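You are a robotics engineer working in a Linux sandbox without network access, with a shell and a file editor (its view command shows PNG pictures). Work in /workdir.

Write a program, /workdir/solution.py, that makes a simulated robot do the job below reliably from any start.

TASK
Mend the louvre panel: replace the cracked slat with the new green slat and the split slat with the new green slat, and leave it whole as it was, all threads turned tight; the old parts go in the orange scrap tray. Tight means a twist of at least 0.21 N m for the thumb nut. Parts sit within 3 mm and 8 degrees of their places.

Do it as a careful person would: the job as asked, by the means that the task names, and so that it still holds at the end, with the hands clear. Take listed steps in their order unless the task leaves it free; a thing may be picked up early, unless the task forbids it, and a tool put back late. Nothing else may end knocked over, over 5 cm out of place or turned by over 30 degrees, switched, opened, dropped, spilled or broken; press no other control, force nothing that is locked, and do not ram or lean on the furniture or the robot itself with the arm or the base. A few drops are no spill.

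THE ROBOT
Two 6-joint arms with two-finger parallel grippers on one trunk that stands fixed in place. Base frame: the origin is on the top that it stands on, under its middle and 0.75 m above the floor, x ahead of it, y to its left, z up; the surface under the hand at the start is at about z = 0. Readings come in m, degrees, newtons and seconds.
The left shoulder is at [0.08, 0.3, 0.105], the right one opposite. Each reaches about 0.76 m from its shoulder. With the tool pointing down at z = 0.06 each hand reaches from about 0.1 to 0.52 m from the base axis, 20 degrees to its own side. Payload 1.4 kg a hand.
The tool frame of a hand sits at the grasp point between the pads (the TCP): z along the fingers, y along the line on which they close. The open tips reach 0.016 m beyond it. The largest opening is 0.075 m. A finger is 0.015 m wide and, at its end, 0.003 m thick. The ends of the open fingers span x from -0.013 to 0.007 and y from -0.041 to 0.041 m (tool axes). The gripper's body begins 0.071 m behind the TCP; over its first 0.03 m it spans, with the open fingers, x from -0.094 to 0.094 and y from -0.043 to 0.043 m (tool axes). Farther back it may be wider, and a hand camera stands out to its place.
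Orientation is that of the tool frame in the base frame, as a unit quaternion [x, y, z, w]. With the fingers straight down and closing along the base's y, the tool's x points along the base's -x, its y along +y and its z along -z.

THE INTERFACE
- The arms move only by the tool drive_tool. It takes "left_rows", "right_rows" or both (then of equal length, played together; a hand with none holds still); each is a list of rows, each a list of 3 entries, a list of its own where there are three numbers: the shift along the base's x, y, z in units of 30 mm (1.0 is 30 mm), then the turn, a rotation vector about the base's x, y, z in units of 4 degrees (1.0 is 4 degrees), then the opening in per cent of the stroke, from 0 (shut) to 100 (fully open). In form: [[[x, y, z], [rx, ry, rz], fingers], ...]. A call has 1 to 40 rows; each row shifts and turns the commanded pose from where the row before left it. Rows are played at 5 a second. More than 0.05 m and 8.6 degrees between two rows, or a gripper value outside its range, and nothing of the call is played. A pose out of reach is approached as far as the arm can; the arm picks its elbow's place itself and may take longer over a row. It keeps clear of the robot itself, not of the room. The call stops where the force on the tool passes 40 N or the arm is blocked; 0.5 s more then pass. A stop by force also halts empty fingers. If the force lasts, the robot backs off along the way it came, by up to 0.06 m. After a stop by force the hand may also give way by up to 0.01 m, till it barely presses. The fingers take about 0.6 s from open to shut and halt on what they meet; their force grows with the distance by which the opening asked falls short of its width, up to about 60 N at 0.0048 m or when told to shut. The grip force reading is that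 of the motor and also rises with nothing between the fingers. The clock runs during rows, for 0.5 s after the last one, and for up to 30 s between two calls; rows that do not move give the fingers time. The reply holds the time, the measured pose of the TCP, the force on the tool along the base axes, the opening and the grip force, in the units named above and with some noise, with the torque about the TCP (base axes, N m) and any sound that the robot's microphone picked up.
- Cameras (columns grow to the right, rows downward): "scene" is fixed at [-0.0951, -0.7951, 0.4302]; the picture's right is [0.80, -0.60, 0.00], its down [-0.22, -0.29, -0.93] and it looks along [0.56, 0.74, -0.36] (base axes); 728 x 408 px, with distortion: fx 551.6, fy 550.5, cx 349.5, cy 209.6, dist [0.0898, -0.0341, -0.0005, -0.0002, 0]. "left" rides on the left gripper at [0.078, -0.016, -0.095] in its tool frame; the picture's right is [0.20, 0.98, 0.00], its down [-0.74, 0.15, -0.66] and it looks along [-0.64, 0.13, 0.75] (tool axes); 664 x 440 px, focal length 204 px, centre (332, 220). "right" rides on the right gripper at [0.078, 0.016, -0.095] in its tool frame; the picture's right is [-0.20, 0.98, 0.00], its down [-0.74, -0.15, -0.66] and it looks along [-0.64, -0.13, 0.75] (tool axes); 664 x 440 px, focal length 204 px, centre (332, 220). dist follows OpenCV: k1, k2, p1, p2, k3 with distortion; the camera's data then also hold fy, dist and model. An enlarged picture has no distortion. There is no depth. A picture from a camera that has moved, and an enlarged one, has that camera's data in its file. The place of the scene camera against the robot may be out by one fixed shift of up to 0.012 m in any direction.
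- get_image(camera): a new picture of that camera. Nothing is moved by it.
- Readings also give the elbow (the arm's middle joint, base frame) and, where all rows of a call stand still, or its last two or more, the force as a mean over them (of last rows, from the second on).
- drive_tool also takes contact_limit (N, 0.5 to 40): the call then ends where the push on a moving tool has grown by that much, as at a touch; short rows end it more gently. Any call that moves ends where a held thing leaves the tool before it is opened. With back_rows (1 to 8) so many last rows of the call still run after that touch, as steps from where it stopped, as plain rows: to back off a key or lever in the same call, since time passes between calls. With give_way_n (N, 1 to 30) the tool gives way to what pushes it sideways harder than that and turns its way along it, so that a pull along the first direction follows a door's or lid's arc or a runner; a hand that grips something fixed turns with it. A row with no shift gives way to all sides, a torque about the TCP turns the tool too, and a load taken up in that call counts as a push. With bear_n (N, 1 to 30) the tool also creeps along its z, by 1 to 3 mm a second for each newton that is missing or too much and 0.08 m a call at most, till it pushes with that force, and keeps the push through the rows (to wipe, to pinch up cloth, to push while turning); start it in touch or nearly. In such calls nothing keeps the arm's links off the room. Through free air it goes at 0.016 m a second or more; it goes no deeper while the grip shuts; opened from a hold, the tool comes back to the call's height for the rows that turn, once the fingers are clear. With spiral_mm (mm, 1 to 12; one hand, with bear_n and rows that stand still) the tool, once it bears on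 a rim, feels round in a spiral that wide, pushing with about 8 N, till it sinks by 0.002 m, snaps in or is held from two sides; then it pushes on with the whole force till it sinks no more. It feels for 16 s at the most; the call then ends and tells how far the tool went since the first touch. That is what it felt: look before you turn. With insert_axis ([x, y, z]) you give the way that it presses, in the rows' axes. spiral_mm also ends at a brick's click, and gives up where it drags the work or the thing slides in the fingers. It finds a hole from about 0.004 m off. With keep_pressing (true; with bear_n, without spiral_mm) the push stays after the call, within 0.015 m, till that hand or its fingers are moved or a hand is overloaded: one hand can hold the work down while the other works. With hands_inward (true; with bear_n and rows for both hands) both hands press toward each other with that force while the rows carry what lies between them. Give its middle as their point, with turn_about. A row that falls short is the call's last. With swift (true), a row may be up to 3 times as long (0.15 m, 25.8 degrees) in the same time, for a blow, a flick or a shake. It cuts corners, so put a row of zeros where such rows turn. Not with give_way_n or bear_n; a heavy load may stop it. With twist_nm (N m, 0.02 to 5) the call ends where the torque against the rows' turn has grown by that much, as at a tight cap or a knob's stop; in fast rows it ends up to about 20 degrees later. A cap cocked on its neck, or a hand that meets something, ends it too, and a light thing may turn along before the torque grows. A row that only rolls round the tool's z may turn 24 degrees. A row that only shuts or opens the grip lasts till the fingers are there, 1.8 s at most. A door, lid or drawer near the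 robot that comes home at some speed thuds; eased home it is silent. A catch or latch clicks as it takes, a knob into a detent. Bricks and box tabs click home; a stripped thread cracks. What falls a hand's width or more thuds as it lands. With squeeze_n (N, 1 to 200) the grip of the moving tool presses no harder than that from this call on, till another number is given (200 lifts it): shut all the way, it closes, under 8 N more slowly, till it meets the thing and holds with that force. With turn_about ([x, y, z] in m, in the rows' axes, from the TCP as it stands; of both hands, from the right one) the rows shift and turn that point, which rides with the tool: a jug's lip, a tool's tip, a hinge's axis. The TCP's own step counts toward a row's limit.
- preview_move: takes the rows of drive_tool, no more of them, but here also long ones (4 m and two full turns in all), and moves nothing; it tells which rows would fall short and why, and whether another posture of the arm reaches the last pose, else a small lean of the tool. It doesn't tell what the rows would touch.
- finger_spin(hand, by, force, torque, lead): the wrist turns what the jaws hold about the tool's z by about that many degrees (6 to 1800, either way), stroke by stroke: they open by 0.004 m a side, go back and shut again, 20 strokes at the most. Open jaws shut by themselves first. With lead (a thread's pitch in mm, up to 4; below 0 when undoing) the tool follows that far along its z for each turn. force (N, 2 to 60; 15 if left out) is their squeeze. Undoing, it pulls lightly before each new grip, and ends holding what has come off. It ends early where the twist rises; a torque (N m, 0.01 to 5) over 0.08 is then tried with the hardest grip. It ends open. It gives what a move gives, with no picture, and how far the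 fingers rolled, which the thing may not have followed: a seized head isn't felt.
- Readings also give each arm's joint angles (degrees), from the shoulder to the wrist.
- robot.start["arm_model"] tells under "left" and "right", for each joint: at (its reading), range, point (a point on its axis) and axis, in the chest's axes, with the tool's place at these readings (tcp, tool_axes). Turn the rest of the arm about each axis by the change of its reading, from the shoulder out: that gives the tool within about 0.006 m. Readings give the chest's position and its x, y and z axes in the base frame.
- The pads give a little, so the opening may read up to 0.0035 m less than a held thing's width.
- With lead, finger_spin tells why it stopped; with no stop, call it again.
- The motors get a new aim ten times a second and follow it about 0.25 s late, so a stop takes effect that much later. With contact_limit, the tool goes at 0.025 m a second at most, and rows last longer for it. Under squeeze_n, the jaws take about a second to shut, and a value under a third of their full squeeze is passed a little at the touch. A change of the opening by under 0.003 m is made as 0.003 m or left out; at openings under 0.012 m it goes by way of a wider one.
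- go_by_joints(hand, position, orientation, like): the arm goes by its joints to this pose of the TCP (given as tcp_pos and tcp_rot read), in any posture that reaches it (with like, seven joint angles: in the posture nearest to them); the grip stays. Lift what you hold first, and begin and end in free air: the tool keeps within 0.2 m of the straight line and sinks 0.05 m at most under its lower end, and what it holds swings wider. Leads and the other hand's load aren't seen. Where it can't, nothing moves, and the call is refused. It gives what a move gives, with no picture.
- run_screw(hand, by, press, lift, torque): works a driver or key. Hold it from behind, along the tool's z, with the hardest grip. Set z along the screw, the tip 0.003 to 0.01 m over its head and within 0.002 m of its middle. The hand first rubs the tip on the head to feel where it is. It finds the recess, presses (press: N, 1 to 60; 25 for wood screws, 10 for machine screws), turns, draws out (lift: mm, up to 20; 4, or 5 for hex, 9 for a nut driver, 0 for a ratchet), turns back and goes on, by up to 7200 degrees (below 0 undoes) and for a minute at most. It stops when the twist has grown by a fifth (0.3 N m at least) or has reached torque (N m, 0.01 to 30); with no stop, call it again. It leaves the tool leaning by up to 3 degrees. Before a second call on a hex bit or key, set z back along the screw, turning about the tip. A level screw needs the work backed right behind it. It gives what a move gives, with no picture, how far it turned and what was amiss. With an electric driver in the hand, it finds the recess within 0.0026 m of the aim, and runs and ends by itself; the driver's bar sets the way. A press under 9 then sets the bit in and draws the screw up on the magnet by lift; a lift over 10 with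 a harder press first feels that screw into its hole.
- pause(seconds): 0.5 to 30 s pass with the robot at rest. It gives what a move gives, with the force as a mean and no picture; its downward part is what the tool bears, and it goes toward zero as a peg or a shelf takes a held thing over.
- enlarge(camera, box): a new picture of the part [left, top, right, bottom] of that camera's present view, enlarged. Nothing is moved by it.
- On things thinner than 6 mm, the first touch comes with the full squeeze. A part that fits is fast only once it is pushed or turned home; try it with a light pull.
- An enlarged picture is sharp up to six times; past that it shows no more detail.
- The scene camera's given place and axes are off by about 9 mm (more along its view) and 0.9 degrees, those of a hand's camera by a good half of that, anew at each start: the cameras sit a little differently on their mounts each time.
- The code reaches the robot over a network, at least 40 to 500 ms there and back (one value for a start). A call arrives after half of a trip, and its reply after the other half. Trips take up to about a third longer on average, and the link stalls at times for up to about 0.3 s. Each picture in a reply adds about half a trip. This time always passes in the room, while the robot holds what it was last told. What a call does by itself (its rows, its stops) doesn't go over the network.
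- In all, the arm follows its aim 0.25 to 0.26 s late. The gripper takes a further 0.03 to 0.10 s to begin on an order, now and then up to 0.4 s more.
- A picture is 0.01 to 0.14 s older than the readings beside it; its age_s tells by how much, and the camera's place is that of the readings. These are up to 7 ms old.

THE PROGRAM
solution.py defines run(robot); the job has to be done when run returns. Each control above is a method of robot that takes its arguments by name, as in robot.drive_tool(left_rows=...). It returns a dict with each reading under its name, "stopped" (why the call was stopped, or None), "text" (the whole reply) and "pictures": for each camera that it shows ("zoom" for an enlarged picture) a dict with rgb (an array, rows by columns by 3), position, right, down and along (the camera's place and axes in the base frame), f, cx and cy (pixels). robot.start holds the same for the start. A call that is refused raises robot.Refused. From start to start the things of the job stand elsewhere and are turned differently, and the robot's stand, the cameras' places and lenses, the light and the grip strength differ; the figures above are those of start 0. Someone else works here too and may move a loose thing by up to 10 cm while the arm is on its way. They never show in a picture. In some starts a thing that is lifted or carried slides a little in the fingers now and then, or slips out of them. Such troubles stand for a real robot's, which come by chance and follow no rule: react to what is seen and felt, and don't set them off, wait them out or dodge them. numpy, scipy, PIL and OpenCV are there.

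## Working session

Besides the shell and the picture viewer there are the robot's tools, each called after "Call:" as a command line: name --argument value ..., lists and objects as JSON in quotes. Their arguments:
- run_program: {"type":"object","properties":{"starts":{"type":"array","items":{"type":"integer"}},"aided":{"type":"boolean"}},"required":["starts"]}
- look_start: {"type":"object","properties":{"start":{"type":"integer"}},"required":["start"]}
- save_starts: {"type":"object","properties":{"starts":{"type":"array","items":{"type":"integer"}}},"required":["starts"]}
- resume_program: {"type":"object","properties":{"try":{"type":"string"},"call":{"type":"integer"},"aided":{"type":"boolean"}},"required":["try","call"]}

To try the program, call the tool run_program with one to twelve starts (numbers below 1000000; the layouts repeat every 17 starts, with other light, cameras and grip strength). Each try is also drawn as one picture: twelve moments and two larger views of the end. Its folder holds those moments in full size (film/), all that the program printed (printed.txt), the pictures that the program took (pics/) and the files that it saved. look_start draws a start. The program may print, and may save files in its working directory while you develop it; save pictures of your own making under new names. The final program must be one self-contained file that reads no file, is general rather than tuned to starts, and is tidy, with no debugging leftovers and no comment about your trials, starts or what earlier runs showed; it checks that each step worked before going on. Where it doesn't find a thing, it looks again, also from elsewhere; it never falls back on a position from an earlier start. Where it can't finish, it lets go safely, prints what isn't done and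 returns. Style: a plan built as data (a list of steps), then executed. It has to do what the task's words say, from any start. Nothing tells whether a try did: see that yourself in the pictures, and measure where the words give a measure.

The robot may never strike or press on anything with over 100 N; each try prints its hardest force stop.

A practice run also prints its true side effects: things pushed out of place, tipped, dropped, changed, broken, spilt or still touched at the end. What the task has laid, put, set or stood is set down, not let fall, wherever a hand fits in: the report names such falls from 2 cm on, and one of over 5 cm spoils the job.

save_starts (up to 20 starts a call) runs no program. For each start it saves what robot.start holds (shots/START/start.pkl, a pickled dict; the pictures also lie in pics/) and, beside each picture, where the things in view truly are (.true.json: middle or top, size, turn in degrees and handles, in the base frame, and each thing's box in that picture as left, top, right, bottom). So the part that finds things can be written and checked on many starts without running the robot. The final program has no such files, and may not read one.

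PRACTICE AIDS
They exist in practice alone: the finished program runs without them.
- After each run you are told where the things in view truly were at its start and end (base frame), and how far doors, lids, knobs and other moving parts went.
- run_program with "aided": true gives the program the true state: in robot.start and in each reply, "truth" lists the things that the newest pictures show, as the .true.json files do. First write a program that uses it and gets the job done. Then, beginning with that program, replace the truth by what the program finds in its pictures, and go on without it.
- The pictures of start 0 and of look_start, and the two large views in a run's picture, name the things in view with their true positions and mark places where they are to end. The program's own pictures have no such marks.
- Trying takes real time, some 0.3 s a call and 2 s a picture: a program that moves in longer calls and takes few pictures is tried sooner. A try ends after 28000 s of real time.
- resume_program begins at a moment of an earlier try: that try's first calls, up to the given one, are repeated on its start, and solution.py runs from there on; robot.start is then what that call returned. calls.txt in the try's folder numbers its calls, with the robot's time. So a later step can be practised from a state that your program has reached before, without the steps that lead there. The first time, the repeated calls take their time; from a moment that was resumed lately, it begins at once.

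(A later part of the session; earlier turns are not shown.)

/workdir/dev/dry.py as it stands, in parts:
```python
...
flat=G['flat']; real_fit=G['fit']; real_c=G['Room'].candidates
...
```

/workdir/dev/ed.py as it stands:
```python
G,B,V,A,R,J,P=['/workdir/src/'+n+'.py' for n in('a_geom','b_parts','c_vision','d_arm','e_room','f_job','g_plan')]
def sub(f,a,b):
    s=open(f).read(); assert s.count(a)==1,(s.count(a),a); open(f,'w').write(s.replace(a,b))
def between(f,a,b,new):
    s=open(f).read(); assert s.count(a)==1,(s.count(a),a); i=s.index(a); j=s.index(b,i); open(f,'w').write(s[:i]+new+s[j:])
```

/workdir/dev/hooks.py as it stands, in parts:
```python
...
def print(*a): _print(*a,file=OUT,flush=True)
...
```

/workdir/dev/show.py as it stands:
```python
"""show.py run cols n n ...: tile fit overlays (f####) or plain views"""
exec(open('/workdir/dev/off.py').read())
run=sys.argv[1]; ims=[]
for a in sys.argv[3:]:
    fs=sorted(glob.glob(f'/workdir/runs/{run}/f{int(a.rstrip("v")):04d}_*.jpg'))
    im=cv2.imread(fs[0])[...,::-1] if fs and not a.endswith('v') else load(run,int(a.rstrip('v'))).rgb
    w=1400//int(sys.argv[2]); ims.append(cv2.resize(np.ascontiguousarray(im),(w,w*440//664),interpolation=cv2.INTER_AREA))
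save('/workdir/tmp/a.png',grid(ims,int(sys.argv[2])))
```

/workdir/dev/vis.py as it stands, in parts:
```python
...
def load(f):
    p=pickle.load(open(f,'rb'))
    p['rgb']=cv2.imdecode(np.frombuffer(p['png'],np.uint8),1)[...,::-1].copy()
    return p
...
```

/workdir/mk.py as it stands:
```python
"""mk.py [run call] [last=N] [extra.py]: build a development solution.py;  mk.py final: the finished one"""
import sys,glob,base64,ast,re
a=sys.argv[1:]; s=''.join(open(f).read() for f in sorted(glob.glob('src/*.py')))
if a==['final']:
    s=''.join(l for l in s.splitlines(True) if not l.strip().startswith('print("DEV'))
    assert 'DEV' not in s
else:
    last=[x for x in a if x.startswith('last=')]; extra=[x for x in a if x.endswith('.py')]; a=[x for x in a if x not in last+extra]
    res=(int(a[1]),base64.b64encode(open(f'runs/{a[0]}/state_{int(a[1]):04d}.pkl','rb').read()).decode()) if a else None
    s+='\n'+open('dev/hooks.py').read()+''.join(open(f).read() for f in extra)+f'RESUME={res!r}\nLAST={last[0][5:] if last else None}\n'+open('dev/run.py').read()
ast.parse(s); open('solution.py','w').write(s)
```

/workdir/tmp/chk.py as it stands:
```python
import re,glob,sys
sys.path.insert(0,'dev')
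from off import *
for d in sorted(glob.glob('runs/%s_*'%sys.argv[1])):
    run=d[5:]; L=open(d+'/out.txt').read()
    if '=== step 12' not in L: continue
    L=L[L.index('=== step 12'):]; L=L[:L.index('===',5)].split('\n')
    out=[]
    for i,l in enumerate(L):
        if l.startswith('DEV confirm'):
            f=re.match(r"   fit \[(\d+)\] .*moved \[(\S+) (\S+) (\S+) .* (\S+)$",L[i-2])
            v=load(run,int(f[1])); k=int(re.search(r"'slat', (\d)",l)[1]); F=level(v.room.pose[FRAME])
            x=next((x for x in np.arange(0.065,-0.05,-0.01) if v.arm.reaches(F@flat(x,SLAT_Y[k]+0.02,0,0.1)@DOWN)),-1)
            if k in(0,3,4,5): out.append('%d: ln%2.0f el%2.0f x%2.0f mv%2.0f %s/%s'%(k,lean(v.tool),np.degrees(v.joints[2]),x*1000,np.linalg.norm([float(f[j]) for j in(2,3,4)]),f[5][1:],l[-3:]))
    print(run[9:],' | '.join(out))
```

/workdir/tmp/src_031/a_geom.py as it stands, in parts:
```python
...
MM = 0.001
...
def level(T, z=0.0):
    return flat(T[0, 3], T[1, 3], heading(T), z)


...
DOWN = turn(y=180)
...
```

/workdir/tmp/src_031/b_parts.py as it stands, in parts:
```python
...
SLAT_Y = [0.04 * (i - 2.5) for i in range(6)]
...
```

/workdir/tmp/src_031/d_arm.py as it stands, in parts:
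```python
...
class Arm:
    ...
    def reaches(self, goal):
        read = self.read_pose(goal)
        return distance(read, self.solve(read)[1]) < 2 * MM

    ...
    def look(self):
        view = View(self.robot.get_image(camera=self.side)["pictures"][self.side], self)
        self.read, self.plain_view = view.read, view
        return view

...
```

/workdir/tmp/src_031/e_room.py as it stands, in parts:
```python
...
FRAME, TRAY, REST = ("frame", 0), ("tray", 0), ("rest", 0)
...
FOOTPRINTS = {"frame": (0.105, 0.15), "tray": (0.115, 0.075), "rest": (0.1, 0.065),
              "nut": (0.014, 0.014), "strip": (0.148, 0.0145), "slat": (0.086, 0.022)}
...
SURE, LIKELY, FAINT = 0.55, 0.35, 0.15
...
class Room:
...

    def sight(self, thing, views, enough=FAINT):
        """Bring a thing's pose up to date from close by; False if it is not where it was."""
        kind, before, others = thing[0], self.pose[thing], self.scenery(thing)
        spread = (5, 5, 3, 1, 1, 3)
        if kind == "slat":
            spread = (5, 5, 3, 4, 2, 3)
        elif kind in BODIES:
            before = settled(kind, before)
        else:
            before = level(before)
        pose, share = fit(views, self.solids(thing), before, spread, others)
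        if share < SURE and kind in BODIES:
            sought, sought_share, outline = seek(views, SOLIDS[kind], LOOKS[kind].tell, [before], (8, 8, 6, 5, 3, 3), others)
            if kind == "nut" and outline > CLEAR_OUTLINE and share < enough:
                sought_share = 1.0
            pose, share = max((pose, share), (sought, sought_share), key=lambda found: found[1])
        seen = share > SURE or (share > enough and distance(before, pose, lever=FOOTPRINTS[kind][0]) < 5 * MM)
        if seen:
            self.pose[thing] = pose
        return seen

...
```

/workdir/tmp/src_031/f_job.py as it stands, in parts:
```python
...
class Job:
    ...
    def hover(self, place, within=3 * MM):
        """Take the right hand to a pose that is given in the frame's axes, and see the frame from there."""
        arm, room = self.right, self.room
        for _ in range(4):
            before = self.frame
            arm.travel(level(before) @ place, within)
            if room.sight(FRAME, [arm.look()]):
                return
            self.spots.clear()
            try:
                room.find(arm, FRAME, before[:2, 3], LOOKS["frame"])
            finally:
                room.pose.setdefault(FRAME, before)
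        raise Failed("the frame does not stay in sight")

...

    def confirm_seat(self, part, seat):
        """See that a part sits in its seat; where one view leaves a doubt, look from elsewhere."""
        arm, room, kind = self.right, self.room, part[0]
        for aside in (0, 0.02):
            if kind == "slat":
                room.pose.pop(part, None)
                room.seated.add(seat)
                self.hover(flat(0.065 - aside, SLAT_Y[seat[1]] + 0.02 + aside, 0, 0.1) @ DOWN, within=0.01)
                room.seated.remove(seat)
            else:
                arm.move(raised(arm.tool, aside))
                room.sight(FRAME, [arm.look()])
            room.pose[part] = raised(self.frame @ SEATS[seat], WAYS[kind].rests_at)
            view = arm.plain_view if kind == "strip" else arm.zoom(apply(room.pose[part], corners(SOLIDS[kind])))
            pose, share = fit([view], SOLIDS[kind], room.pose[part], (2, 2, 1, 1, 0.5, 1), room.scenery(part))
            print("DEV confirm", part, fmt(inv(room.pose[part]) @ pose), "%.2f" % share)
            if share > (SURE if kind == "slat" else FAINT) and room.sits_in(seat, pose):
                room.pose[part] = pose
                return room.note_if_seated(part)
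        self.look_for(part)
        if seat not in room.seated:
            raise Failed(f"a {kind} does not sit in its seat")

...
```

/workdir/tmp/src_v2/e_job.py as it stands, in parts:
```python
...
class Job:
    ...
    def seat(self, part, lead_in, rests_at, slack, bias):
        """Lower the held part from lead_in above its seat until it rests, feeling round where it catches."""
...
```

```bash
cd /workdir && python3 - <<'E'
import sys; sys.path.insert(0,'dev')
from ed import *
sub(R,'def sight(self, thing, views, enough=FAINT):','def sight(self, thing, views, enough=FAINT, slack=5 * MM):')
sub(R,'lever=FOOTPRINTS[kind][0]) < 5 * MM)','lever=FOOTPRINTS[kind][0]) < slack)')
sub(J,'''        for _ in range(4):
            before = self.frame
''','''        for slack in (5, 7, 9, 9):
            before = self.frame
''')
sub(J,'''            if room.sight(FRAME, [arm.look()]):
                return
''','''            if room.sight(FRAME, [arm.look()], slack=slack * MM):
                return
''')
sub(J,'''                self.hover(flat(0.065 - aside, SLAT_Y[seat[1]] + 0.02 + aside, 0, 0.1) @ DOWN, within=0.01)
''','''                self.hover(self.lookout(0.065 - aside, SLAT_Y[seat[1]] + 0.02 + aside), within=0.01)
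''')
sub(J,'''    def confirm_seat(self, part, seat):
''','''    def lookout(self, x, y):
        """The right hand over a place in the frame's axes, drawn back as far as it takes to point straight down."""
        places = [flat(a, y, 0, 0.1) @ DOWN for a in np.linspace(x, 0.015, 6)]
        return next((place for place in places if self.right.reaches(level(self.frame) @ place)), places[-1])

    def confirm_seat(self, part, seat):
''')
E
python3 mk.py last=13 && python3 dev/dry.py 2>&1 | tail -3
```

```text
dry run ended, clock 771.4000000000244
```

Call:
run_program --starts '[159,118,120,135,131,134]' --aided true

```text
start 159: the program ran to its end; ended at 906 s after 697 calls; force stops 0; side effects: none; picture: runs/033_start159/film.png
truly, at the start (base frame, m): green louvre frame middle [0.338, -0.181, 0.025], turned -96.0 degrees; green slat middle [0.343, -0.081, 0.021], turned -96.0 degrees; green slat middle [0.335, 0.213, 0.03], turned -80.0 degrees; green slat middle [0.335, -0.16, 0.021], turned -96.0 degrees; green slat middle [0.331, -0.2, 0.021], turned -96.0 degrees; green slat middle [0.346, 0.152, 0.03], turned -80.0 degrees; green slat middle [0.322, -0.28, 0.021], turned -96.0 degrees; cover strip middle [0.243, -0.171, 0.032], turned -96.0 degrees; cover strip middle [0.422, -0.189, 0.032], turned -96.0 degrees; thumb nut middle [0.243, -0.171, 0.044], turned -96.0 degrees; thumb nut middle [0.422, -0.189, 0.044], turned -96.0 degrees; cracked slat middle [0.339, -0.12, 0.021], turned -96.0 degrees; split slat middle [0.326, -0.24, 0.021], turned -96.0 degrees; orange scrap tray top [0.313, 0.358, 0.004], turned -91.0 degrees; orange scrap tray middle [0.313, 0.358, 0.015], turned -91.0 degrees; slat rest middle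 [0.34, 0.182, 0.012], turned -80.0 degrees
truly, at the end (base frame, m): green louvre frame middle [0.337, -0.183, 0.025], turned -95.0 degrees; green slat middle [0.34, -0.082, 0.021], turned -95.0 degrees; green slat middle [0.327, -0.242, 0.021], turned -95.0 degrees; green slat middle [0.333, -0.162, 0.021], turned -95.0 degrees; green slat middle [0.329, -0.202, 0.021], turned -95.0 degrees; green slat middle [0.338, -0.122, 0.021], turned -95.0 degrees; green slat middle [0.322, -0.282, 0.021], turned -95.0 degrees; cover strip middle [0.269, -0.442, 0.005], turned -164.0 degrees; cover strip middle [0.27, -0.382, 0.005], turned -172.0 degrees; thumb nut middle [0.181, -0.124, 0.007], turned 79.0 degrees; thumb nut middle [0.396, -0.457, 0.007], turned 82.0 degrees; cracked slat middle [0.316, 0.388, 0.012], turned -92.0 degrees; split slat middle [0.313, 0.328, 0.012], turned -92.0 degrees; orange scrap tray top [0.313, 0.359, 0.004], turned -91.0 degrees; orange scrap tray middle [0.313, 0.359, 0.015], turned -91.0 degrees; mosquito heater switch middle [0.56, -0.01, 0.025], turned to -7.0 degrees (shut -7.0, open 7.0)
truly, parts that move: desk fan speed dial turns from 0 (shut) to 120 (open) degrees: 0 at the start, 0 to 0 on the way, 0 at the end; mosquito heater switch turns from -7 (shut) to 7 (open) degrees: -7 at the start, -7 to -7 on the way, -7 at the end
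8 a slat slipped out of the fingers 372
8 a slat slipped out of the fingers 415

start 118: the program ran to its end; ended at 956 s after 696 calls; force stops 0; side effects: none; picture: runs/033_start118/film.png
truly, at the start (base frame, m): green louvre frame middle [0.339, -0.185, 0.025], turned -95.0 degrees; green slat middle [0.343, -0.085, 0.021], turned -95.0 degrees; green slat middle [0.313, 0.2, 0.03], turned -91.0 degrees; green slat middle [0.336, -0.165, 0.021], turned -95.0 degrees; green slat middle [0.332, -0.205, 0.021], turned -95.0 degrees; green slat middle [0.311, 0.138, 0.03], turned -91.0 degrees; green slat middle [0.325, -0.284, 0.021], turned -95.0 degrees; cover strip middle [0.244, -0.177, 0.032], turned -95.0 degrees; cover strip middle [0.424, -0.193, 0.032], turned -95.0 degrees; thumb nut middle [0.244, -0.177, 0.044], turned -95.0 degrees; thumb nut middle [0.424, -0.193, 0.044], turned -95.0 degrees; cracked slat middle [0.339, -0.125, 0.021], turned -95.0 degrees; split slat middle [0.329, -0.244, 0.021], turned -95.0 degrees; orange scrap tray top [0.331, 0.352, 0.004], turned -90.0 degrees; orange scrap tray middle [0.331, 0.352, 0.015], turned -90.0 degrees; slat rest middle [0.312, 0.169, 0.012], turned -91.0 degrees
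truly, at the end (base frame, m): green louvre frame middle [0.336, -0.187, 0.025], turned -94.0 degrees; green slat middle [0.338, -0.087, 0.021], turned -94.0 degrees; green slat middle [0.327, -0.247, 0.021], turned 86.0 degrees; green slat middle [0.332, -0.167, 0.021], turned -94.0 degrees; green slat middle [0.329, -0.207, 0.021], turned -94.0 degrees; green slat middle [0.335, -0.127, 0.021], turned -94.0 degrees; green slat middle [0.324, -0.287, 0.021], turned -94.0 degrees; cover strip middle [0.275, -0.456, 0.005], turned -180.0 degrees; cover strip middle [0.278, -0.394, 0.005], turned 172.0 degrees; thumb nut middle [0.182, -0.133, 0.007], turned 80.0 degrees; thumb nut middle [0.461, -0.426, 0.007], turned 82.0 degrees; cracked slat middle [0.332, 0.385, 0.012], turned -91.0 degrees; split slat middle [0.33, 0.32, 0.012], turned -91.0 degrees; orange scrap tray top [0.331, 0.352, 0.004], turned -90.0 degrees; orange scrap tray middle [0.331, 0.352, 0.015], turned -90.0 degrees; mosquito heater switch middle [0.56, -0.01, 0.025], turned to -7.0 degrees (shut -7.0, open 7.0)
truly, parts that move: desk fan speed dial turns from 0 (shut) to 120 (open) degrees: 0 at the start, 0 to 0 on the way, 0 at the end; mosquito heater switch turns from -7 (shut) to 7 (open) degrees: -7 at the start, -7 to -7 on the way, -7 at the end

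start 120: the program ran to its end; ended at 898 s after 612 calls; force stops 0; side effects: none; picture: runs/033_start120/film.png
truly, at the start (base frame, m): green louvre frame middle [0.373, -0.184, 0.025], turned -91.0 degrees; green slat middle [0.368, -0.084, 0.021], turned -91.0 degrees; green slat middle [0.33, 0.204, 0.03], turned -77.0 degrees; green slat middle [0.367, -0.164, 0.021], turned -91.0 degrees; green slat middle [0.367, -0.204, 0.021], turned -91.0 degrees; green slat middle [0.344, 0.144, 0.03], turned -77.0 degrees; green slat middle [0.366, -0.284, 0.021], turned -91.0 degrees; cover strip middle [0.277, -0.183, 0.032], turned -91.0 degrees; cover strip middle [0.457, -0.185, 0.032], turned -91.0 degrees; thumb nut middle [0.277, -0.183, 0.044], turned -91.0 degrees; thumb nut middle [0.457, -0.185, 0.044], turned -91.0 degrees; cracked slat middle [0.368, -0.124, 0.021], turned -91.0 degrees; split slat middle [0.366, -0.244, 0.021], turned -91.0 degrees; orange scrap tray top [0.329, 0.368, 0.004], turned -88.0 degrees; orange scrap tray middle [0.329, 0.368, 0.015], turned -88.0 degrees; slat rest middle [0.337, 0.174, 0.012], turned -77.0 degrees
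truly, at the end (base frame, m): green louvre frame middle [0.371, -0.186, 0.025], turned -90.0 degrees; green slat middle [0.366, -0.086, 0.021], turned -90.0 degrees; green slat middle [0.365, -0.246, 0.021], turned -90.0 degrees; green slat middle [0.365, -0.166, 0.021], turned -90.0 degrees; green slat middle [0.365, -0.206, 0.021], turned -90.0 degrees; green slat middle [0.365, -0.126, 0.021], turned -90.0 degrees; green slat middle [0.365, -0.286, 0.021], turned -90.0 degrees; cover strip middle [0.269, -0.471, 0.005], turned -164.0 degrees; cover strip middle [0.27, -0.383, 0.005], turned -172.0 degrees; thumb nut middle [0.213, -0.144, 0.007], turned 83.0 degrees; thumb nut middle [0.44, -0.451, 0.007], turned 75.0 degrees; cracked slat middle [0.329, 0.399, 0.012], turned -88.0 degrees; split slat middle [0.331, 0.342, 0.012], turned -88.0 degrees; orange scrap tray top [0.329, 0.369, 0.004], turned -88.0 degrees; orange scrap tray middle [0.329, 0.369, 0.015], turned -88.0 degrees; mosquito heater switch middle [0.56, -0.01, 0.025], turned to -7.0 degrees (shut -7.0, open 7.0)
truly, parts that move: desk fan speed dial turns from 0 (shut) to 120 (open) degrees: 0 at the start, 0 to 0 on the way, 0 at the end; mosquito heater switch turns from -7 (shut) to 7 (open) degrees: -7 at the start, -7 to -7 on the way, -7 at the end

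start 135: the program ran to its end; ended at 1027 s after 687 calls; force stops 0; side effects: none; picture: runs/033_start135/film.png
truly, at the start (base frame, m): green louvre frame middle [0.339, -0.185, 0.025], turned -95.0 degrees; green slat middle [0.343, -0.085, 0.021], turned -95.0 degrees; green slat middle [0.313, 0.2, 0.03], turned -91.0 degrees; green slat middle [0.336, -0.165, 0.021], turned -95.0 degrees; green slat middle [0.332, -0.205, 0.021], turned -95.0 degrees; green slat middle [0.311, 0.138, 0.03], turned -91.0 degrees; green slat middle [0.325, -0.284, 0.021], turned -95.0 degrees; cover strip middle [0.244, -0.177, 0.032], turned -95.0 degrees; cover strip middle [0.424, -0.193, 0.032], turned -95.0 degrees; thumb nut middle [0.244, -0.177, 0.044], turned -95.0 degrees; thumb nut middle [0.424, -0.193, 0.044], turned -95.0 degrees; cracked slat middle [0.339, -0.125, 0.021], turned -95.0 degrees; split slat middle [0.329, -0.244, 0.021], turned -95.0 degrees; orange scrap tray top [0.331, 0.352, 0.004], turned -90.0 degrees; orange scrap tray middle [0.331, 0.352, 0.015], turned -90.0 degrees; slat rest middle [0.312, 0.169, 0.012], turned -91.0 degrees
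truly, at the end (base frame, m): green louvre frame middle [0.337, -0.19, 0.025], turned -94.0 degrees; green slat middle [0.339, -0.09, 0.021], turned -94.0 degrees; green slat middle [0.326, -0.249, 0.021], turned -94.0 degrees; green slat middle [0.333, -0.17, 0.021], turned -94.0 degrees; green slat middle [0.33, -0.21, 0.021], turned -94.0 degrees; green slat middle [0.336, -0.13, 0.021], turned -95.0 degrees; green slat middle [0.324, -0.289, 0.021], turned -94.0 degrees; cover strip middle [0.275, -0.457, 0.005], turned -179.0 degrees; cover strip middle [0.279, -0.413, 0.005], turned -179.0 degrees; thumb nut middle [0.182, -0.13, 0.007], turned 80.0 degrees; thumb nut middle [0.463, -0.438, 0.007], turned 84.0 degrees; cracked slat middle [0.331, 0.383, 0.012], turned -91.0 degrees; split slat middle [0.331, 0.327, 0.012], turned -91.0 degrees; orange scrap tray top [0.331, 0.355, 0.004], turned -91.0 degrees; orange scrap tray middle [0.331, 0.355, 0.015], turned -91.0 degrees; mosquito heater switch middle [0.56, -0.01, 0.025], turned to -7.0 degrees (shut -7.0, open 7.0)
truly, parts that move: desk fan speed dial turns from 0 (shut) to 120 (open) degrees: 0 at the start, 0 to 0 on the way, 0 at the end; mosquito heater switch turns from -7 (shut) to 7 (open) degrees: -7 at the start, -7 to -7 on the way, -7 at the end
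10 a slat slipped out of the fingers 512

start 131: the program ran to its end; ended at 801 s after 586 calls; force stops 0; side effects: none; picture: runs/033_start131/film.png
truly, at the start (base frame, m): green louvre frame middle [0.328, -0.19, 0.025], turned -92.0 degrees; green slat middle [0.326, -0.09, 0.021], turned -92.0 degrees; green slat middle [0.32, 0.225, 0.03], turned -97.0 degrees; green slat middle [0.323, -0.17, 0.021], turned -92.0 degrees; green slat middle [0.321, -0.21, 0.021], turned -92.0 degrees; green slat middle [0.312, 0.164, 0.03], turned -97.0 degrees; green slat middle [0.318, -0.29, 0.021], turned -92.0 degrees; cover strip middle [0.232, -0.186, 0.032], turned -92.0 degrees; cover strip middle [0.412, -0.194, 0.032], turned -92.0 degrees; thumb nut middle [0.412, -0.194, 0.044], turned -92.0 degrees; cracked slat middle [0.325, -0.13, 0.021], turned -92.0 degrees; split slat middle [0.319, -0.25, 0.021], turned -92.0 degrees; orange scrap tray top [0.32, 0.37, 0.004], turned -90.0 degrees; orange scrap tray middle [0.32, 0.37, 0.015], turned -90.0 degrees; slat rest middle [0.316, 0.194, 0.012], turned -97.0 degrees; louvre leaflet middle [0.62, -0.285, 0.133], turned -90.0 degrees
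truly, at the end (base frame, m): green louvre frame middle [0.324, -0.193, 0.025], turned -92.0 degrees; green slat middle [0.323, -0.093, 0.021], turned -92.0 degrees; green slat middle [0.316, -0.253, 0.021], turned -92.0 degrees; green slat middle [0.32, -0.173, 0.021], turned -92.0 degrees; green slat middle [0.318, -0.213, 0.021], turned -92.0 degrees; green slat middle [0.321, -0.132, 0.021], turned -92.0 degrees; green slat middle [0.315, -0.293, 0.021], turned -92.0 degrees; cover strip middle [0.272, -0.454, 0.005], turned -180.0 degrees; cover strip middle [0.271, -0.387, 0.005], turned 172.0 degrees; thumb nut middle [0.46, -0.434, 0.007], turned 83.0 degrees; cracked slat middle [0.324, 0.403, 0.012], turned -91.0 degrees; split slat middle [0.322, 0.342, 0.012], turned -92.0 degrees; orange scrap tray top [0.32, 0.374, 0.004], turned -90.0 degrees; orange scrap tray middle [0.32, 0.374, 0.015], turned -90.0 degrees; mosquito heater switch middle [0.56, -0.01, 0.025], turned to -7.0 degrees (shut -7.0, open 7.0); mosquito mat heater middle [0.608, -0.02, 0.028], turned -90.0 degrees
truly, parts that move: desk fan speed dial turns from 0 (shut) to 120 (open) degrees: 0 at the start, 0 to 0 on the way, 0 at the end; mosquito heater switch turns from -7 (shut) to 7 (open) degrees: -7 at the start, -7 to -7 on the way, -7 at the end

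start 134: the program ran to its end; ended at 777 s after 585 calls; force stops 0; side effects: none; picture: runs/033_start134/film.png
truly, at the start (base frame, m): green louvre frame middle [0.361, -0.185, 0.025], turned -96.0 degrees; green slat middle [0.366, -0.085, 0.021], turned -96.0 degrees; green slat middle [0.34, 0.222, 0.03], turned -85.0 degrees; green slat middle [0.358, -0.164, 0.021], turned -96.0 degrees; green slat middle [0.353, -0.204, 0.021], turned -96.0 degrees; green slat middle [0.346, 0.16, 0.03], turned -85.0 degrees; green slat middle [0.345, -0.284, 0.021], turned -96.0 degrees; cover strip middle [0.266, -0.175, 0.032], turned -96.0 degrees; cover strip middle [0.445, -0.194, 0.032], turned -96.0 degrees; thumb nut middle [0.266, -0.175, 0.044], turned -96.0 degrees; thumb nut middle [0.445, -0.194, 0.044], turned -96.0 degrees; cracked slat middle [0.362, -0.124, 0.021], turned -96.0 degrees; split slat middle [0.349, -0.244, 0.021], turned -96.0 degrees; orange scrap tray top [0.311, 0.365, 0.004], turned -93.0 degrees; orange scrap tray middle [0.311, 0.365, 0.015], turned -93.0 degrees; slat rest middle [0.343, 0.191, 0.012], turned -85.0 degrees
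truly, at the end (base frame, m): green louvre frame middle [0.361, -0.187, 0.025], turned -96.0 degrees; green slat middle [0.365, -0.087, 0.021], turned -96.0 degrees; green slat middle [0.349, -0.246, 0.021], turned -96.0 degrees; green slat middle [0.357, -0.166, 0.021], turned -96.0 degrees; green slat middle [0.353, -0.206, 0.021], turned -96.0 degrees; green slat middle [0.361, -0.127, 0.021], turned -96.0 degrees; green slat middle [0.345, -0.286, 0.021], turned -96.0 degrees; cover strip middle [0.272, -0.452, 0.005], turned 179.0 degrees; cover strip middle [0.273, -0.385, 0.005], turned 171.0 degrees; thumb nut middle [0.208, -0.125, 0.007], turned 80.0 degrees; thumb nut middle [0.459, -0.427, 0.007], turned 82.0 degrees; cracked slat middle [0.314, 0.403, 0.012], turned -92.0 degrees; split slat middle [0.31, 0.342, 0.012], turned -93.0 degrees; orange scrap tray top [0.311, 0.37, 0.004], turned -93.0 degrees; orange scrap tray middle [0.311, 0.37, 0.015], turned -93.0 degrees; mosquito heater switch middle [0.56, -0.01, 0.025], turned to -7.0 degrees (shut -7.0, open 7.0)
truly, parts that move: desk fan speed dial turns from 0 (shut) to 120 (open) degrees: 0 at the start, 0 to 0 on the way, 0 at the end; mosquito heater switch turns from -7 (shut) to 7 (open) degrees: -7 at the start, -7 to -7 on the way, -7 at the end
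```

```bash
cd /workdir && python3 tmp/chk.py 033; awk '/=== step 11 /{p=1} /=== step 12/{p=0} p' runs/033_start118/out.txt | grep -v -E "choose_grip" | cut -c1-175 | head -70
```

```text
118 0: ln 0 el74 x65 mv 1 .93/.95 | 3: ln 0 el62 x65 mv 2 .90/.92 | 4: ln 0 el62 x45 mv 2 .92/.00 | 5: ln 0 el63 x15 mv 1 .43/.00
120 0: ln 1 el67 x65 mv 1 .82/.86 | 3: ln 0 el53 x65 mv 0 .88/.92 | 4: ln 0 el48 x55 mv 1 .87/.00 | 5: ln 0 el47 x35 mv 0 .79/.00
131 0: ln 0 el80 x65 mv 1 .89/.93 | 3: ln 0 el69 x65 mv 1 .83/.96 | 4: ln 0 el63 x65 mv 1 .96/.00 | 5: ln 1 el58 x55 mv 1 .85/.00
134 0: ln 0 el75 x65 mv 1 .89/.96 | 3: ln 0 el60 x65 mv 0 .89/.96 | 4: ln 0 el50 x65 mv 0 .81/.96 | 5: ln 0 el48 x45 mv 1 .78/.00
135 0: ln 1 el73 x65 mv 1 .87/.00 | 3: ln 1 el61 x65 mv 2 .86/.92 | 4: ln 0 el63 x45 mv 2 .93/.00 | 5: ln 1 el63 x15 mv 1 .69/.00
159 0: ln 0 el74 x65 mv 1 .85/.92 | 3: ln 1 el61 x65 mv 1 .95/.93 | 4: ln 1 el61 x45 mv 1 .88/.00 | 5: ln 1 el62 x15 mv 0 .59/.00
=== step 11 put in the second new slat: call 557, clock 783, real 859
  grip ('[-15.0 -12.7 15.1 | 40.00 -0.00 -0.00]', 0.016, 0) part [320.9 205.1 28.9 | 0.31 0.06 -1.74]
> pick_up right ('slat', 'new 1') #557
  grip ('[-15.0 -12.7 15.1 | 40.00 -0.00 -0.00]', 0.016, 0) part [320.9 205.1 28.9 | 0.31 0.06 -1.74]
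   fit [562, 565] 3 [317.3 205.1 28.8 | 0.23 -0.41 -2.03] moved [-3.6 -0.1 -0.1 | -0.07 -0.48 -0.29] 0.02
DEV seek [562, 565] [('0.001 0.01', '[317.0 202.2 28.7 | -22.97 -3.00 -5.53]'), ('0.000 0.00', '[320.9 205.1 28.9 | 0.31 0.06 -1.74]'), ('-0.005 0.02', '[317.2 198.3 32.7 | -1
> look_for ('slat', 'new 1') #565
   #568 drive_tool left hand out of reach, approached as far as the arm can: row 6 (row 6: joint 4 at its end (1 is at the shoulder); short by 0.012 m and 0.0 degrees)
   #569 drive_tool left hand out of reach, approached as far as the arm can: row 2 (row 2: joint 4 at its end (1 is at the shoulder); short by 0.023 m and 1.0 degrees)
   fit [571] 3 [317.2 174.0 0.3 | 0.06 -0.09 -1.90] moved [0.5 -0.1 0.3 | 0.06 -0.09 -0.04] 0.85
> locate ('slat', 'new 1') #571
   fit [573, 576, 579] 3 [316.5 173.9 -2.8 | 0.73 0.12 -1.59] moved [-0.7 -0.2 -2.8 | 0.73 0.13 0.31] 0.52
   fit [573, 576, 579] 5 [337.6 359.0 -1.6 | -0.20 -0.26 -2.01] moved [1.5 0.7 -1.6 | -0.19 -0.27 -0.01] 0.59
DEV seek [574, 577, 580] [('0.102 0.36', '[318.9 216.6 25.6 | 40.90 -0.25 -1.95]'), ('0.102 0.35', '[318.9 216.6 25.6 | 40.93 -0.28 -1.94]'), ('0.102 0.36', '[318.9 216.6 25.6
  located ('slat', 'new 1') [318.9 216.6 25.6 | -89.09 1.80 -1.14] in frame [-42.4 400.1 25.7 | -89.12 -2.19 1.83] []
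  grip None part [318.9 216.6 25.6 | -89.09 1.80 -1.14]
  grip None part [318.9 216.6 25.6 | -89.09 1.80 -1.14]
> shift_fallen ('slat', 'new 1') #580
  grip ('[0.0 10.0 8.4 | -50.00 -0.00 0.00]', 0.052, 1) part [318.9 216.6 25.6 | -89.09 1.80 -1.14]
> pick_up right ('slat', 'new 1') #580
  grip ('[0.0 10.0 8.4 | -50.00 -0.00 0.00]', 0.052, 1) part [318.9 216.6 25.6 | -89.09 1.80 -1.14]
   fit [584, 587] 3 [318.3 215.9 32.1 | -87.41 1.47 -1.69] moved [-0.7 -6.5 -0.7 | 1.68 0.14 -0.53] 0.34
DEV seek [584, 587] [('0.041 0.35', '[311.7 216.1 32.1 | -87.25 1.40 -1.81]'), ('0.038 0.34', '[318.2 215.7 32.3 | -86.32 1.45 -1.65]'), ('0.038 0.34', '[319.3 215.9 32.0 | -8
> look_for ('slat', 'new 1') #587
> locate ('slat', 'new 1') #587
   fit [591, 594, 597] 3 [315.0 173.8 -0.9 | 0.09 0.28 -1.98] moved [-1.4 -0.1 -0.9 | 0.09 0.28 -0.38] 0.59
   fit [591, 594, 597] 5 [338.3 359.0 -1.7 | -0.37 -0.47 -1.99] moved [0.7 0.0 -1.7 | -0.36 -0.48 0.02] 0.73
DEV seek [592, 595, 598] [('0.069 0.24', '[319.3 215.9 26.2 | 40.53 -1.56 -2.12]'), ('0.068 0.28', '[319.2 215.9 26.2 | 40.55 -1.57 -2.11]'), ('0.066 0.65', '[316.0 215.7 27.4
  located ('slat', 'new 1') [319.3 215.9 26.2 | -89.45 1.37 -2.51] in frame [-42.1 399.4 26.3 | -89.44 -2.63 0.46] []
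  grip ('[48.0 7.3 6.1 | -50.00 -0.00 0.00]', 0.052, 1) part [319.3 215.9 26.2 | -89.45 1.37 -2.51]
> pick_up left ('slat', 'new 1') #598
  grip ('[48.0 7.3 6.1 | -50.00 -0.00 0.00]', 0.052, 1) part [319.3 215.9 26.2 | -89.45 1.37 -2.51]
   fit [601, 603] 3 [316.7 217.0 29.7 | -87.17 2.03 -1.24] moved [-2.6 -3.5 1.0 | 2.25 -0.35 1.29] 1.00
   fit [601, 606] 3 [315.7 216.7 30.7 | -88.06 1.95 -1.18] moved [-1.0 -1.0 -0.2 | -0.89 -0.09 -0.03] 0.98
DEV gripped [0.2 -0.7 1.5 | 0.18 0.20 -0.06] 0.043
  grip ('[-15.0 -12.7 15.1 | 40.00 -0.00 -0.00]', 0.016, 0) part [323.7 36.8 73.3 | -0.05 0.22 -4.30]
> pick_up right ('slat', 'new 1') #620
  grip ('[-15.0 -12.7 15.1 | 40.00 -0.00 -0.00]', 0.016, 0) part [323.7 36.8 73.3 | -0.05 0.22 -4.30]
   fit [623, 625] 3 [325.7 39.2 72.7 | -1.94 0.43 -4.06] moved [1.8 2.5 -0.6 | -1.90 0.14 0.24] 0.62
   fit [623, 628] 3 [324.9 38.4 74.8 | -2.38 1.28 -3.57] moved [-0.8 -0.9 2.1 | -0.47 0.83 0.50] 1.00
DEV gripped [-0.9 1.6 -1.1 | -0.41 -0.14 0.02] 0.0052
> put_in ('slat', 1) #640
   fit [643, 642] 3 [298.8 -1.7 93.7 | 6.26 167.46 60.56] moved [0.2 -0.2 1.4 | 0.01 0.07 -0.18] 1.00
DEV in hand [-0.9 0.0 -1.1 | 0.00 -0.14 -0.00] -> [-0.7 -0.2 0.3 | 0.01 -0.07 -0.18] 1.00
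   fit [646] 41 [330.7 -185.7 -0.9 | 0.03 0.57 -4.56] moved [0.7 -0.2 -0.9 | 0.01 0.57 -0.12] 0.73
   fit [648, 647] 3 [309.1 -257.8 80.0 | 3.86 164.50 59.97] moved [0.0 -0.1 -0.5 | 0.01 0.20 -0.19] 0.89
DEV in hand [-0.7 -0.2 0.3 | 0.01 -0.07 -0.18] -> [-0.6 -0.1 -0.3 | 0.01 0.14 -0.19] 0.89
   fit [650] 41 [330.7 -185.5 -0.8 | 0.05 0.63 -4.53] moved [-0.1 0.3 -0.8 | 0.03 0.64 0.03] 0.76
DEV seat [0.2 0.2 0.7 | 0.16 -0.13 0.18] [ 0.5  0.5 -0.1] [0.01 0.   0.18]
DEV seat [0.2 0.2 0.7 | 0.16 -0.13 0.18] [ 0.5  0.5 -0.1] [0.01 0.   0.18]
   fit [674] 44 [331.0 -185.5 -0.4 | 0.05 0.06 -4.47] moved [0.3 -0.0 -0.4 | 0.05 0.07 0.05] 0.91
   fit [675] 3 [325.9 -245.4 20.5 | -0.09 0.08 -4.95] moved [-0.4 -0.1 -0.1 | -0.15 0.01 -0.48] 0.73
DEV confirm ('slat', 'new 1') [-0.4 -0.1 -0.1 | -0.15 0.01 -0.48] 0.73
```

```bash
cd /workdir && python3 - <<'E'
import pickle,glob,re
d='runs/033_start118'; last=None
for f in sorted(glob.glob(d+'/v*.pkl')):
    t=pickle.load(open(f,'rb'))['truth'] or []
    s=[(x['name'],x['centre'],x['yaw'],x['tilt']) for x in t if 'slat' in x['name'] and 'centre' in x and 0.16<x['centre'][1]<0.26]
    if s and s!=last and int(f[-8:-4])<570 and int(f[-8:-4])>300: print(f[-8:-4],s); last=s
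print(re.findall(r'=== step (8|9|10|11) .*?call (\d+)',open(d+'/out.txt').read()))
E
awk '/=== step 9 /{p=1} /=== step 11/{p=0} p' runs/033_start118/out.txt | grep -E "^>|===|gripped|set down|push|#" | grep -v choose_grip | cut -c1-150
```

```text
0314 [('green slat', [0.313, 0.2, 0.03], -91.0, 0)]
0328 [('green slat', [0.313, 0.2, 0.03], -91.0, 0), ('slat rest', [0.312, 0.169, 0.012], -91.0, 0)]
0332 [('green slat', [0.313, 0.2, 0.03], -91.0, 0)]
0364 [('green slat', [0.313, 0.2, 0.03], -91.0, 0), ('slat rest', [0.312, 0.169, 0.012], -91.0, 0)]
0386 [('green slat', [0.313, 0.2, 0.03], -91.0, 0), ('cracked slat', [0.285, 0.168, 0.134], -88.0, 61), ('slat rest', [0.312, 0.169, 0.012], -91.0, 0)]
0399 [('green slat', [0.313, 0.2, 0.03], -91.0, 0)]
0404 [('green slat', [0.313, 0.2, 0.03], -91.0, 0), ('slat rest', [0.312, 0.169, 0.012], -91.0, 0)]
0406 [('green slat', [0.313, 0.212, 0.03], 89.0, 91), ('green slat', [0.313, 0.165, 0.03], -89.0, 0), ('slat rest', [0.312, 0.169, 0.012], -91.0, 0)]
0412 [('green slat', [0.313, 0.211, 0.03], -87.0, 90), ('green slat', [0.313, 0.165, 0.03], -89.0, 0), ('slat rest', [0.312, 0.169, 0.012], -91.0, 0)]
0444 [('green slat', [0.313, 0.211, 0.03], 61.0, 90), ('slat rest', [0.312, 0.169, 0.012], -91.0, 0)]
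0448 [('green slat', [0.313, 0.211, 0.03], 61.0, 90)]
0484 [('green slat', [0.313, 0.211, 0.03], 61.0, 90), ('slat rest', [0.312, 0.169, 0.012], -91.0, 0)]
0488 [('green slat', [0.313, 0.211, 0.03], 61.0, 90)]
0522 [('green slat', [0.313, 0.211, 0.03], 61.0, 90), ('slat rest', [0.312, 0.169, 0.012], -91.0, 0)]
0545 [('green slat', [0.313, 0.211, 0.03], 61.0, 90), ('split slat', [0.283, 0.171, 0.135], -89.0, 37), ('slat rest', [0.312, 0.169, 0.012], -91.0, 0)]
0557 [('green slat', [0.313, 0.211, 0.03], 61.0, 90), ('slat rest', [0.312, 0.169, 0.012], -91.0, 0)]
[('8', '325'), ('9', '399'), ('10', '482'), ('11', '557')]
=== step 9 put in the first new slat: call 399, clock 578, real 666
> pick_up right ('slat', 'new 0') #399
> look_for ('slat', 'new 0') #406
   #409 drive_tool left hand out of reach, approached as far as the arm can: row 6 (row 6: joint 4 at its end (1 is at the shoulder); short by 0.024 m
   #410 drive_tool left hand out of reach, approached as far as the arm can: row 1 (row 1: joint 4 at its end (1 is at the shoulder); short by 0.012 m
   #411 drive_tool left hand out of reach, approached as far as the arm can: row 3 (row 3: joint 4 at its end (1 is at the shoulder); short by 0.02 m 
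> locate ('slat', 'new 0') #412
> pick_up right ('slat', 'new 0') #421
   #424 drive_tool right hand out of reach, approached as far as the arm can: row 1 (row 1: joint 4 at its end (1 is at the shoulder); short by 0.024 
DEV gripped [0.9 0.6 -0.4 | -0.19 -0.18 0.13] 0.0051
> put_in ('slat', 4) #441
=== step 10 lay the second damaged slat in the tray: call 482, clock 684, real 771
> take_out ('slat', 1) #484
DEV gripped [0.0 -0.8 -0.4 | 0.17 -0.14 -0.02] 0.0051
> put_away right #499
> lay_down right #499
DEV set down [0.8 2.1 -0.7 | 0.53 -0.42 0.07] [-0.7 -0.2  3. ] [ 0.11 -0.08  0.  ]
> pick_up left ('slat', 1) #516
DEV gripped [0.2 0.5 0.3 | -0.06 0.28 0.12] 0.043
> lay_down left #545
DEV set down [-0.4 0.0 -0.7 | -0.01 -0.17 -0.28] [2.5 0.5 2.3] [ 0.03  0.19 -0.01]
```

```bash
cd /workdir && grep -E "^#(399|40[0-8]) " runs/033_start118/log.txt | cut -c1-200; python3 dev/show.py 033_start118 2 404 406; cat tmp/bes.py | sed "s/030_/033_/" > tmp/bes2.py; python3 tmp/bes2.py | grep " r "
```

```text
#400 t=579.8 right n=2 {} pos [ 250.4 -391.   162.9] F [-0.3, 1.4, -0.2] T [0.0, -0.03, 0.01] open 16.1 grip 0 
#401 t=581.1 left n=3 {} pos [332.  389.5  94.6] F [-0.7, -1.1, -1.3] T [-0.05, -0.04, 0.03] open 53.1 grip 0 
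#402 t=583.0 left n=6 {} pos [236.  418.5 161.7] F [2.1, 0.2, 1.0] T [0.04, 0.0, 0.02] open 53.1 grip 0 
#403 t=588.0 right n=22 {} pos [311.4 105.2 106.1] F [0.5, 1.6, 0.2] T [-0.02, 0.0, 0.0] open 16.1 grip 0 
#405 t=589.4 right n=3 {} pos [312.   84.2  69.2] F [3.3, 2.2, -0.7] T [0.01, 0.0, -0.04] open 16.1 grip 0 
#407 t=591.9 right n=2 {} pos [311.7  84.4  82.1] F [0.0, 0.1, -0.6] T [-0.03, -0.02, 0.0] open 16.1 grip 0 
#408 t=596.7 right n=21 {} pos [ 251.7 -390.9  163.9] F [-1.5, 0.1, -1.4] T [0.01, -0.01, -0.04] open 16.1 grip 0 
118 r 'new 0' elb 80 92 0.05 ['z0.064 el101 r1 room1 low0.043', 'z0.115 el81 r1 room1 low0.095']
118 r 'new 1' elb 63 78 0.02 ['z0.066 el90 r1 room1 low0.045', 'z0.118 el64 r1 room1 low0.098']
120 r 'new 0' elb 58 68 0.63 ['z0.065 el77 r1 room1 low0.045', 'z0.115 el56 r1 room1 low0.095']
120 r 'new 1' elb 68 56 0.65 ['z0.063 el68 r1 room1 low0.043', 'z0.115 el38 r1 room1 low0.094']
131 r 'new 0' elb 84 96 0.58 ['z0.066 el106 r1 room1 low0.046', 'z0.118 el84 r1 room1 low0.097']
131 r 'new 1' elb 64 78 0.57 ['z0.069 el91 r1 room1 low0.049', 'z0.121 el63 r1 room1 low0.101']
134 r 'new 0' elb 64 76 0.76 ['z0.068 el86 r1 room1 low0.048', 'z0.119 el63 r1 room1 low0.099']
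134 r 'new 1' elb 72 62 0.52 ['z0.064 el75 r1 room1 low0.043', 'z0.116 el43 r1 room1 low0.095']
135 r 'new 0' elb 80 90 0.63 ['z0.065 el100 r1 room1 low0.045', 'z0.116 el79 r1 room1 low0.095']
135 r 'new 1' elb 61 75 0.55 ['z0.066 el88 r1 room1 low0.045', 'z0.118 el61 r1 room1 low0.097']
159 r 'new 0' elb 54 65 0.43 ['z0.066 el74 r1 room1 low0.045', 'z0.116 el50 r1 room1 low0.096']
159 r 'new 1' elb 63 48 0.04 ['z0.064 el63 r1 room1 low0.044', 'z0.116 el14 r1 room1 low0.096']
```

View /workdir/tmp/a.png

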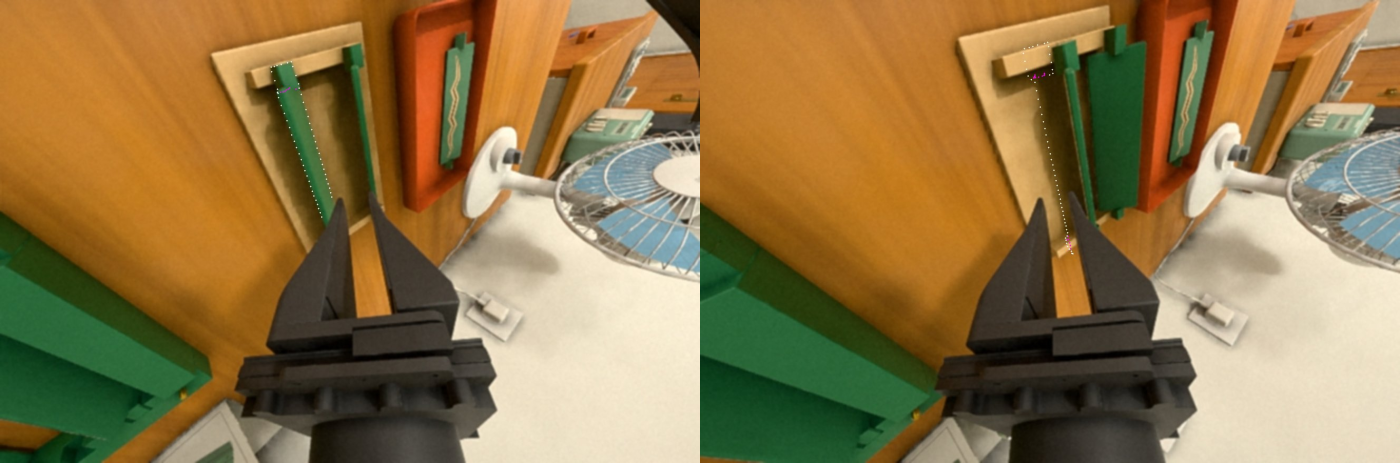

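```bash
cd /workdir && python3 mk.py final && cp solution.py tmp/solution_034.py && cp -r src tmp/src_034 && diff tmp/solution_031.py solution.py; grep -c -E "DEV|truth|pickle" solution.py
```

```text
1063c1063
<     def sight(self, thing, views, enough=FAINT):
---
>     def sight(self, thing, views, enough=FAINT, slack=5 * MM):
1079c1079
<         seen = share > SURE or (share > enough and distance(before, pose, lever=FOOTPRINTS[kind][0]) < 5 * MM)
---
>         seen = share > SURE or (share > enough and distance(before, pose, lever=FOOTPRINTS[kind][0]) < slack)
1251c1251
<         for _ in range(4):
---
>         for slack in (5, 7, 9, 9):
1254c1254
<             if room.sight(FRAME, [arm.look()]):
---
>             if room.sight(FRAME, [arm.look()], slack=slack * MM):
1693a1694,1698
>     def lookout(self, x, y):
>         """The right hand over a place in the frame's axes, drawn back as far as it takes to point straight down."""
>         places = [flat(a, y, 0, 0.1) @ DOWN for a in np.linspace(x, 0.015, 6)]
>         return next((place for place in places if self.right.reaches(level(self.frame) @ place)), places[-1])
> 
1701c1706
<                 self.hover(flat(0.065 - aside, SLAT_Y[seat[1]] + 0.02 + aside, 0, 0.1) @ DOWN, within=0.01)
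---
>                 self.hover(self.lookout(0.065 - aside, SLAT_Y[seat[1]] + 0.02 + aside), within=0.01)
0
```

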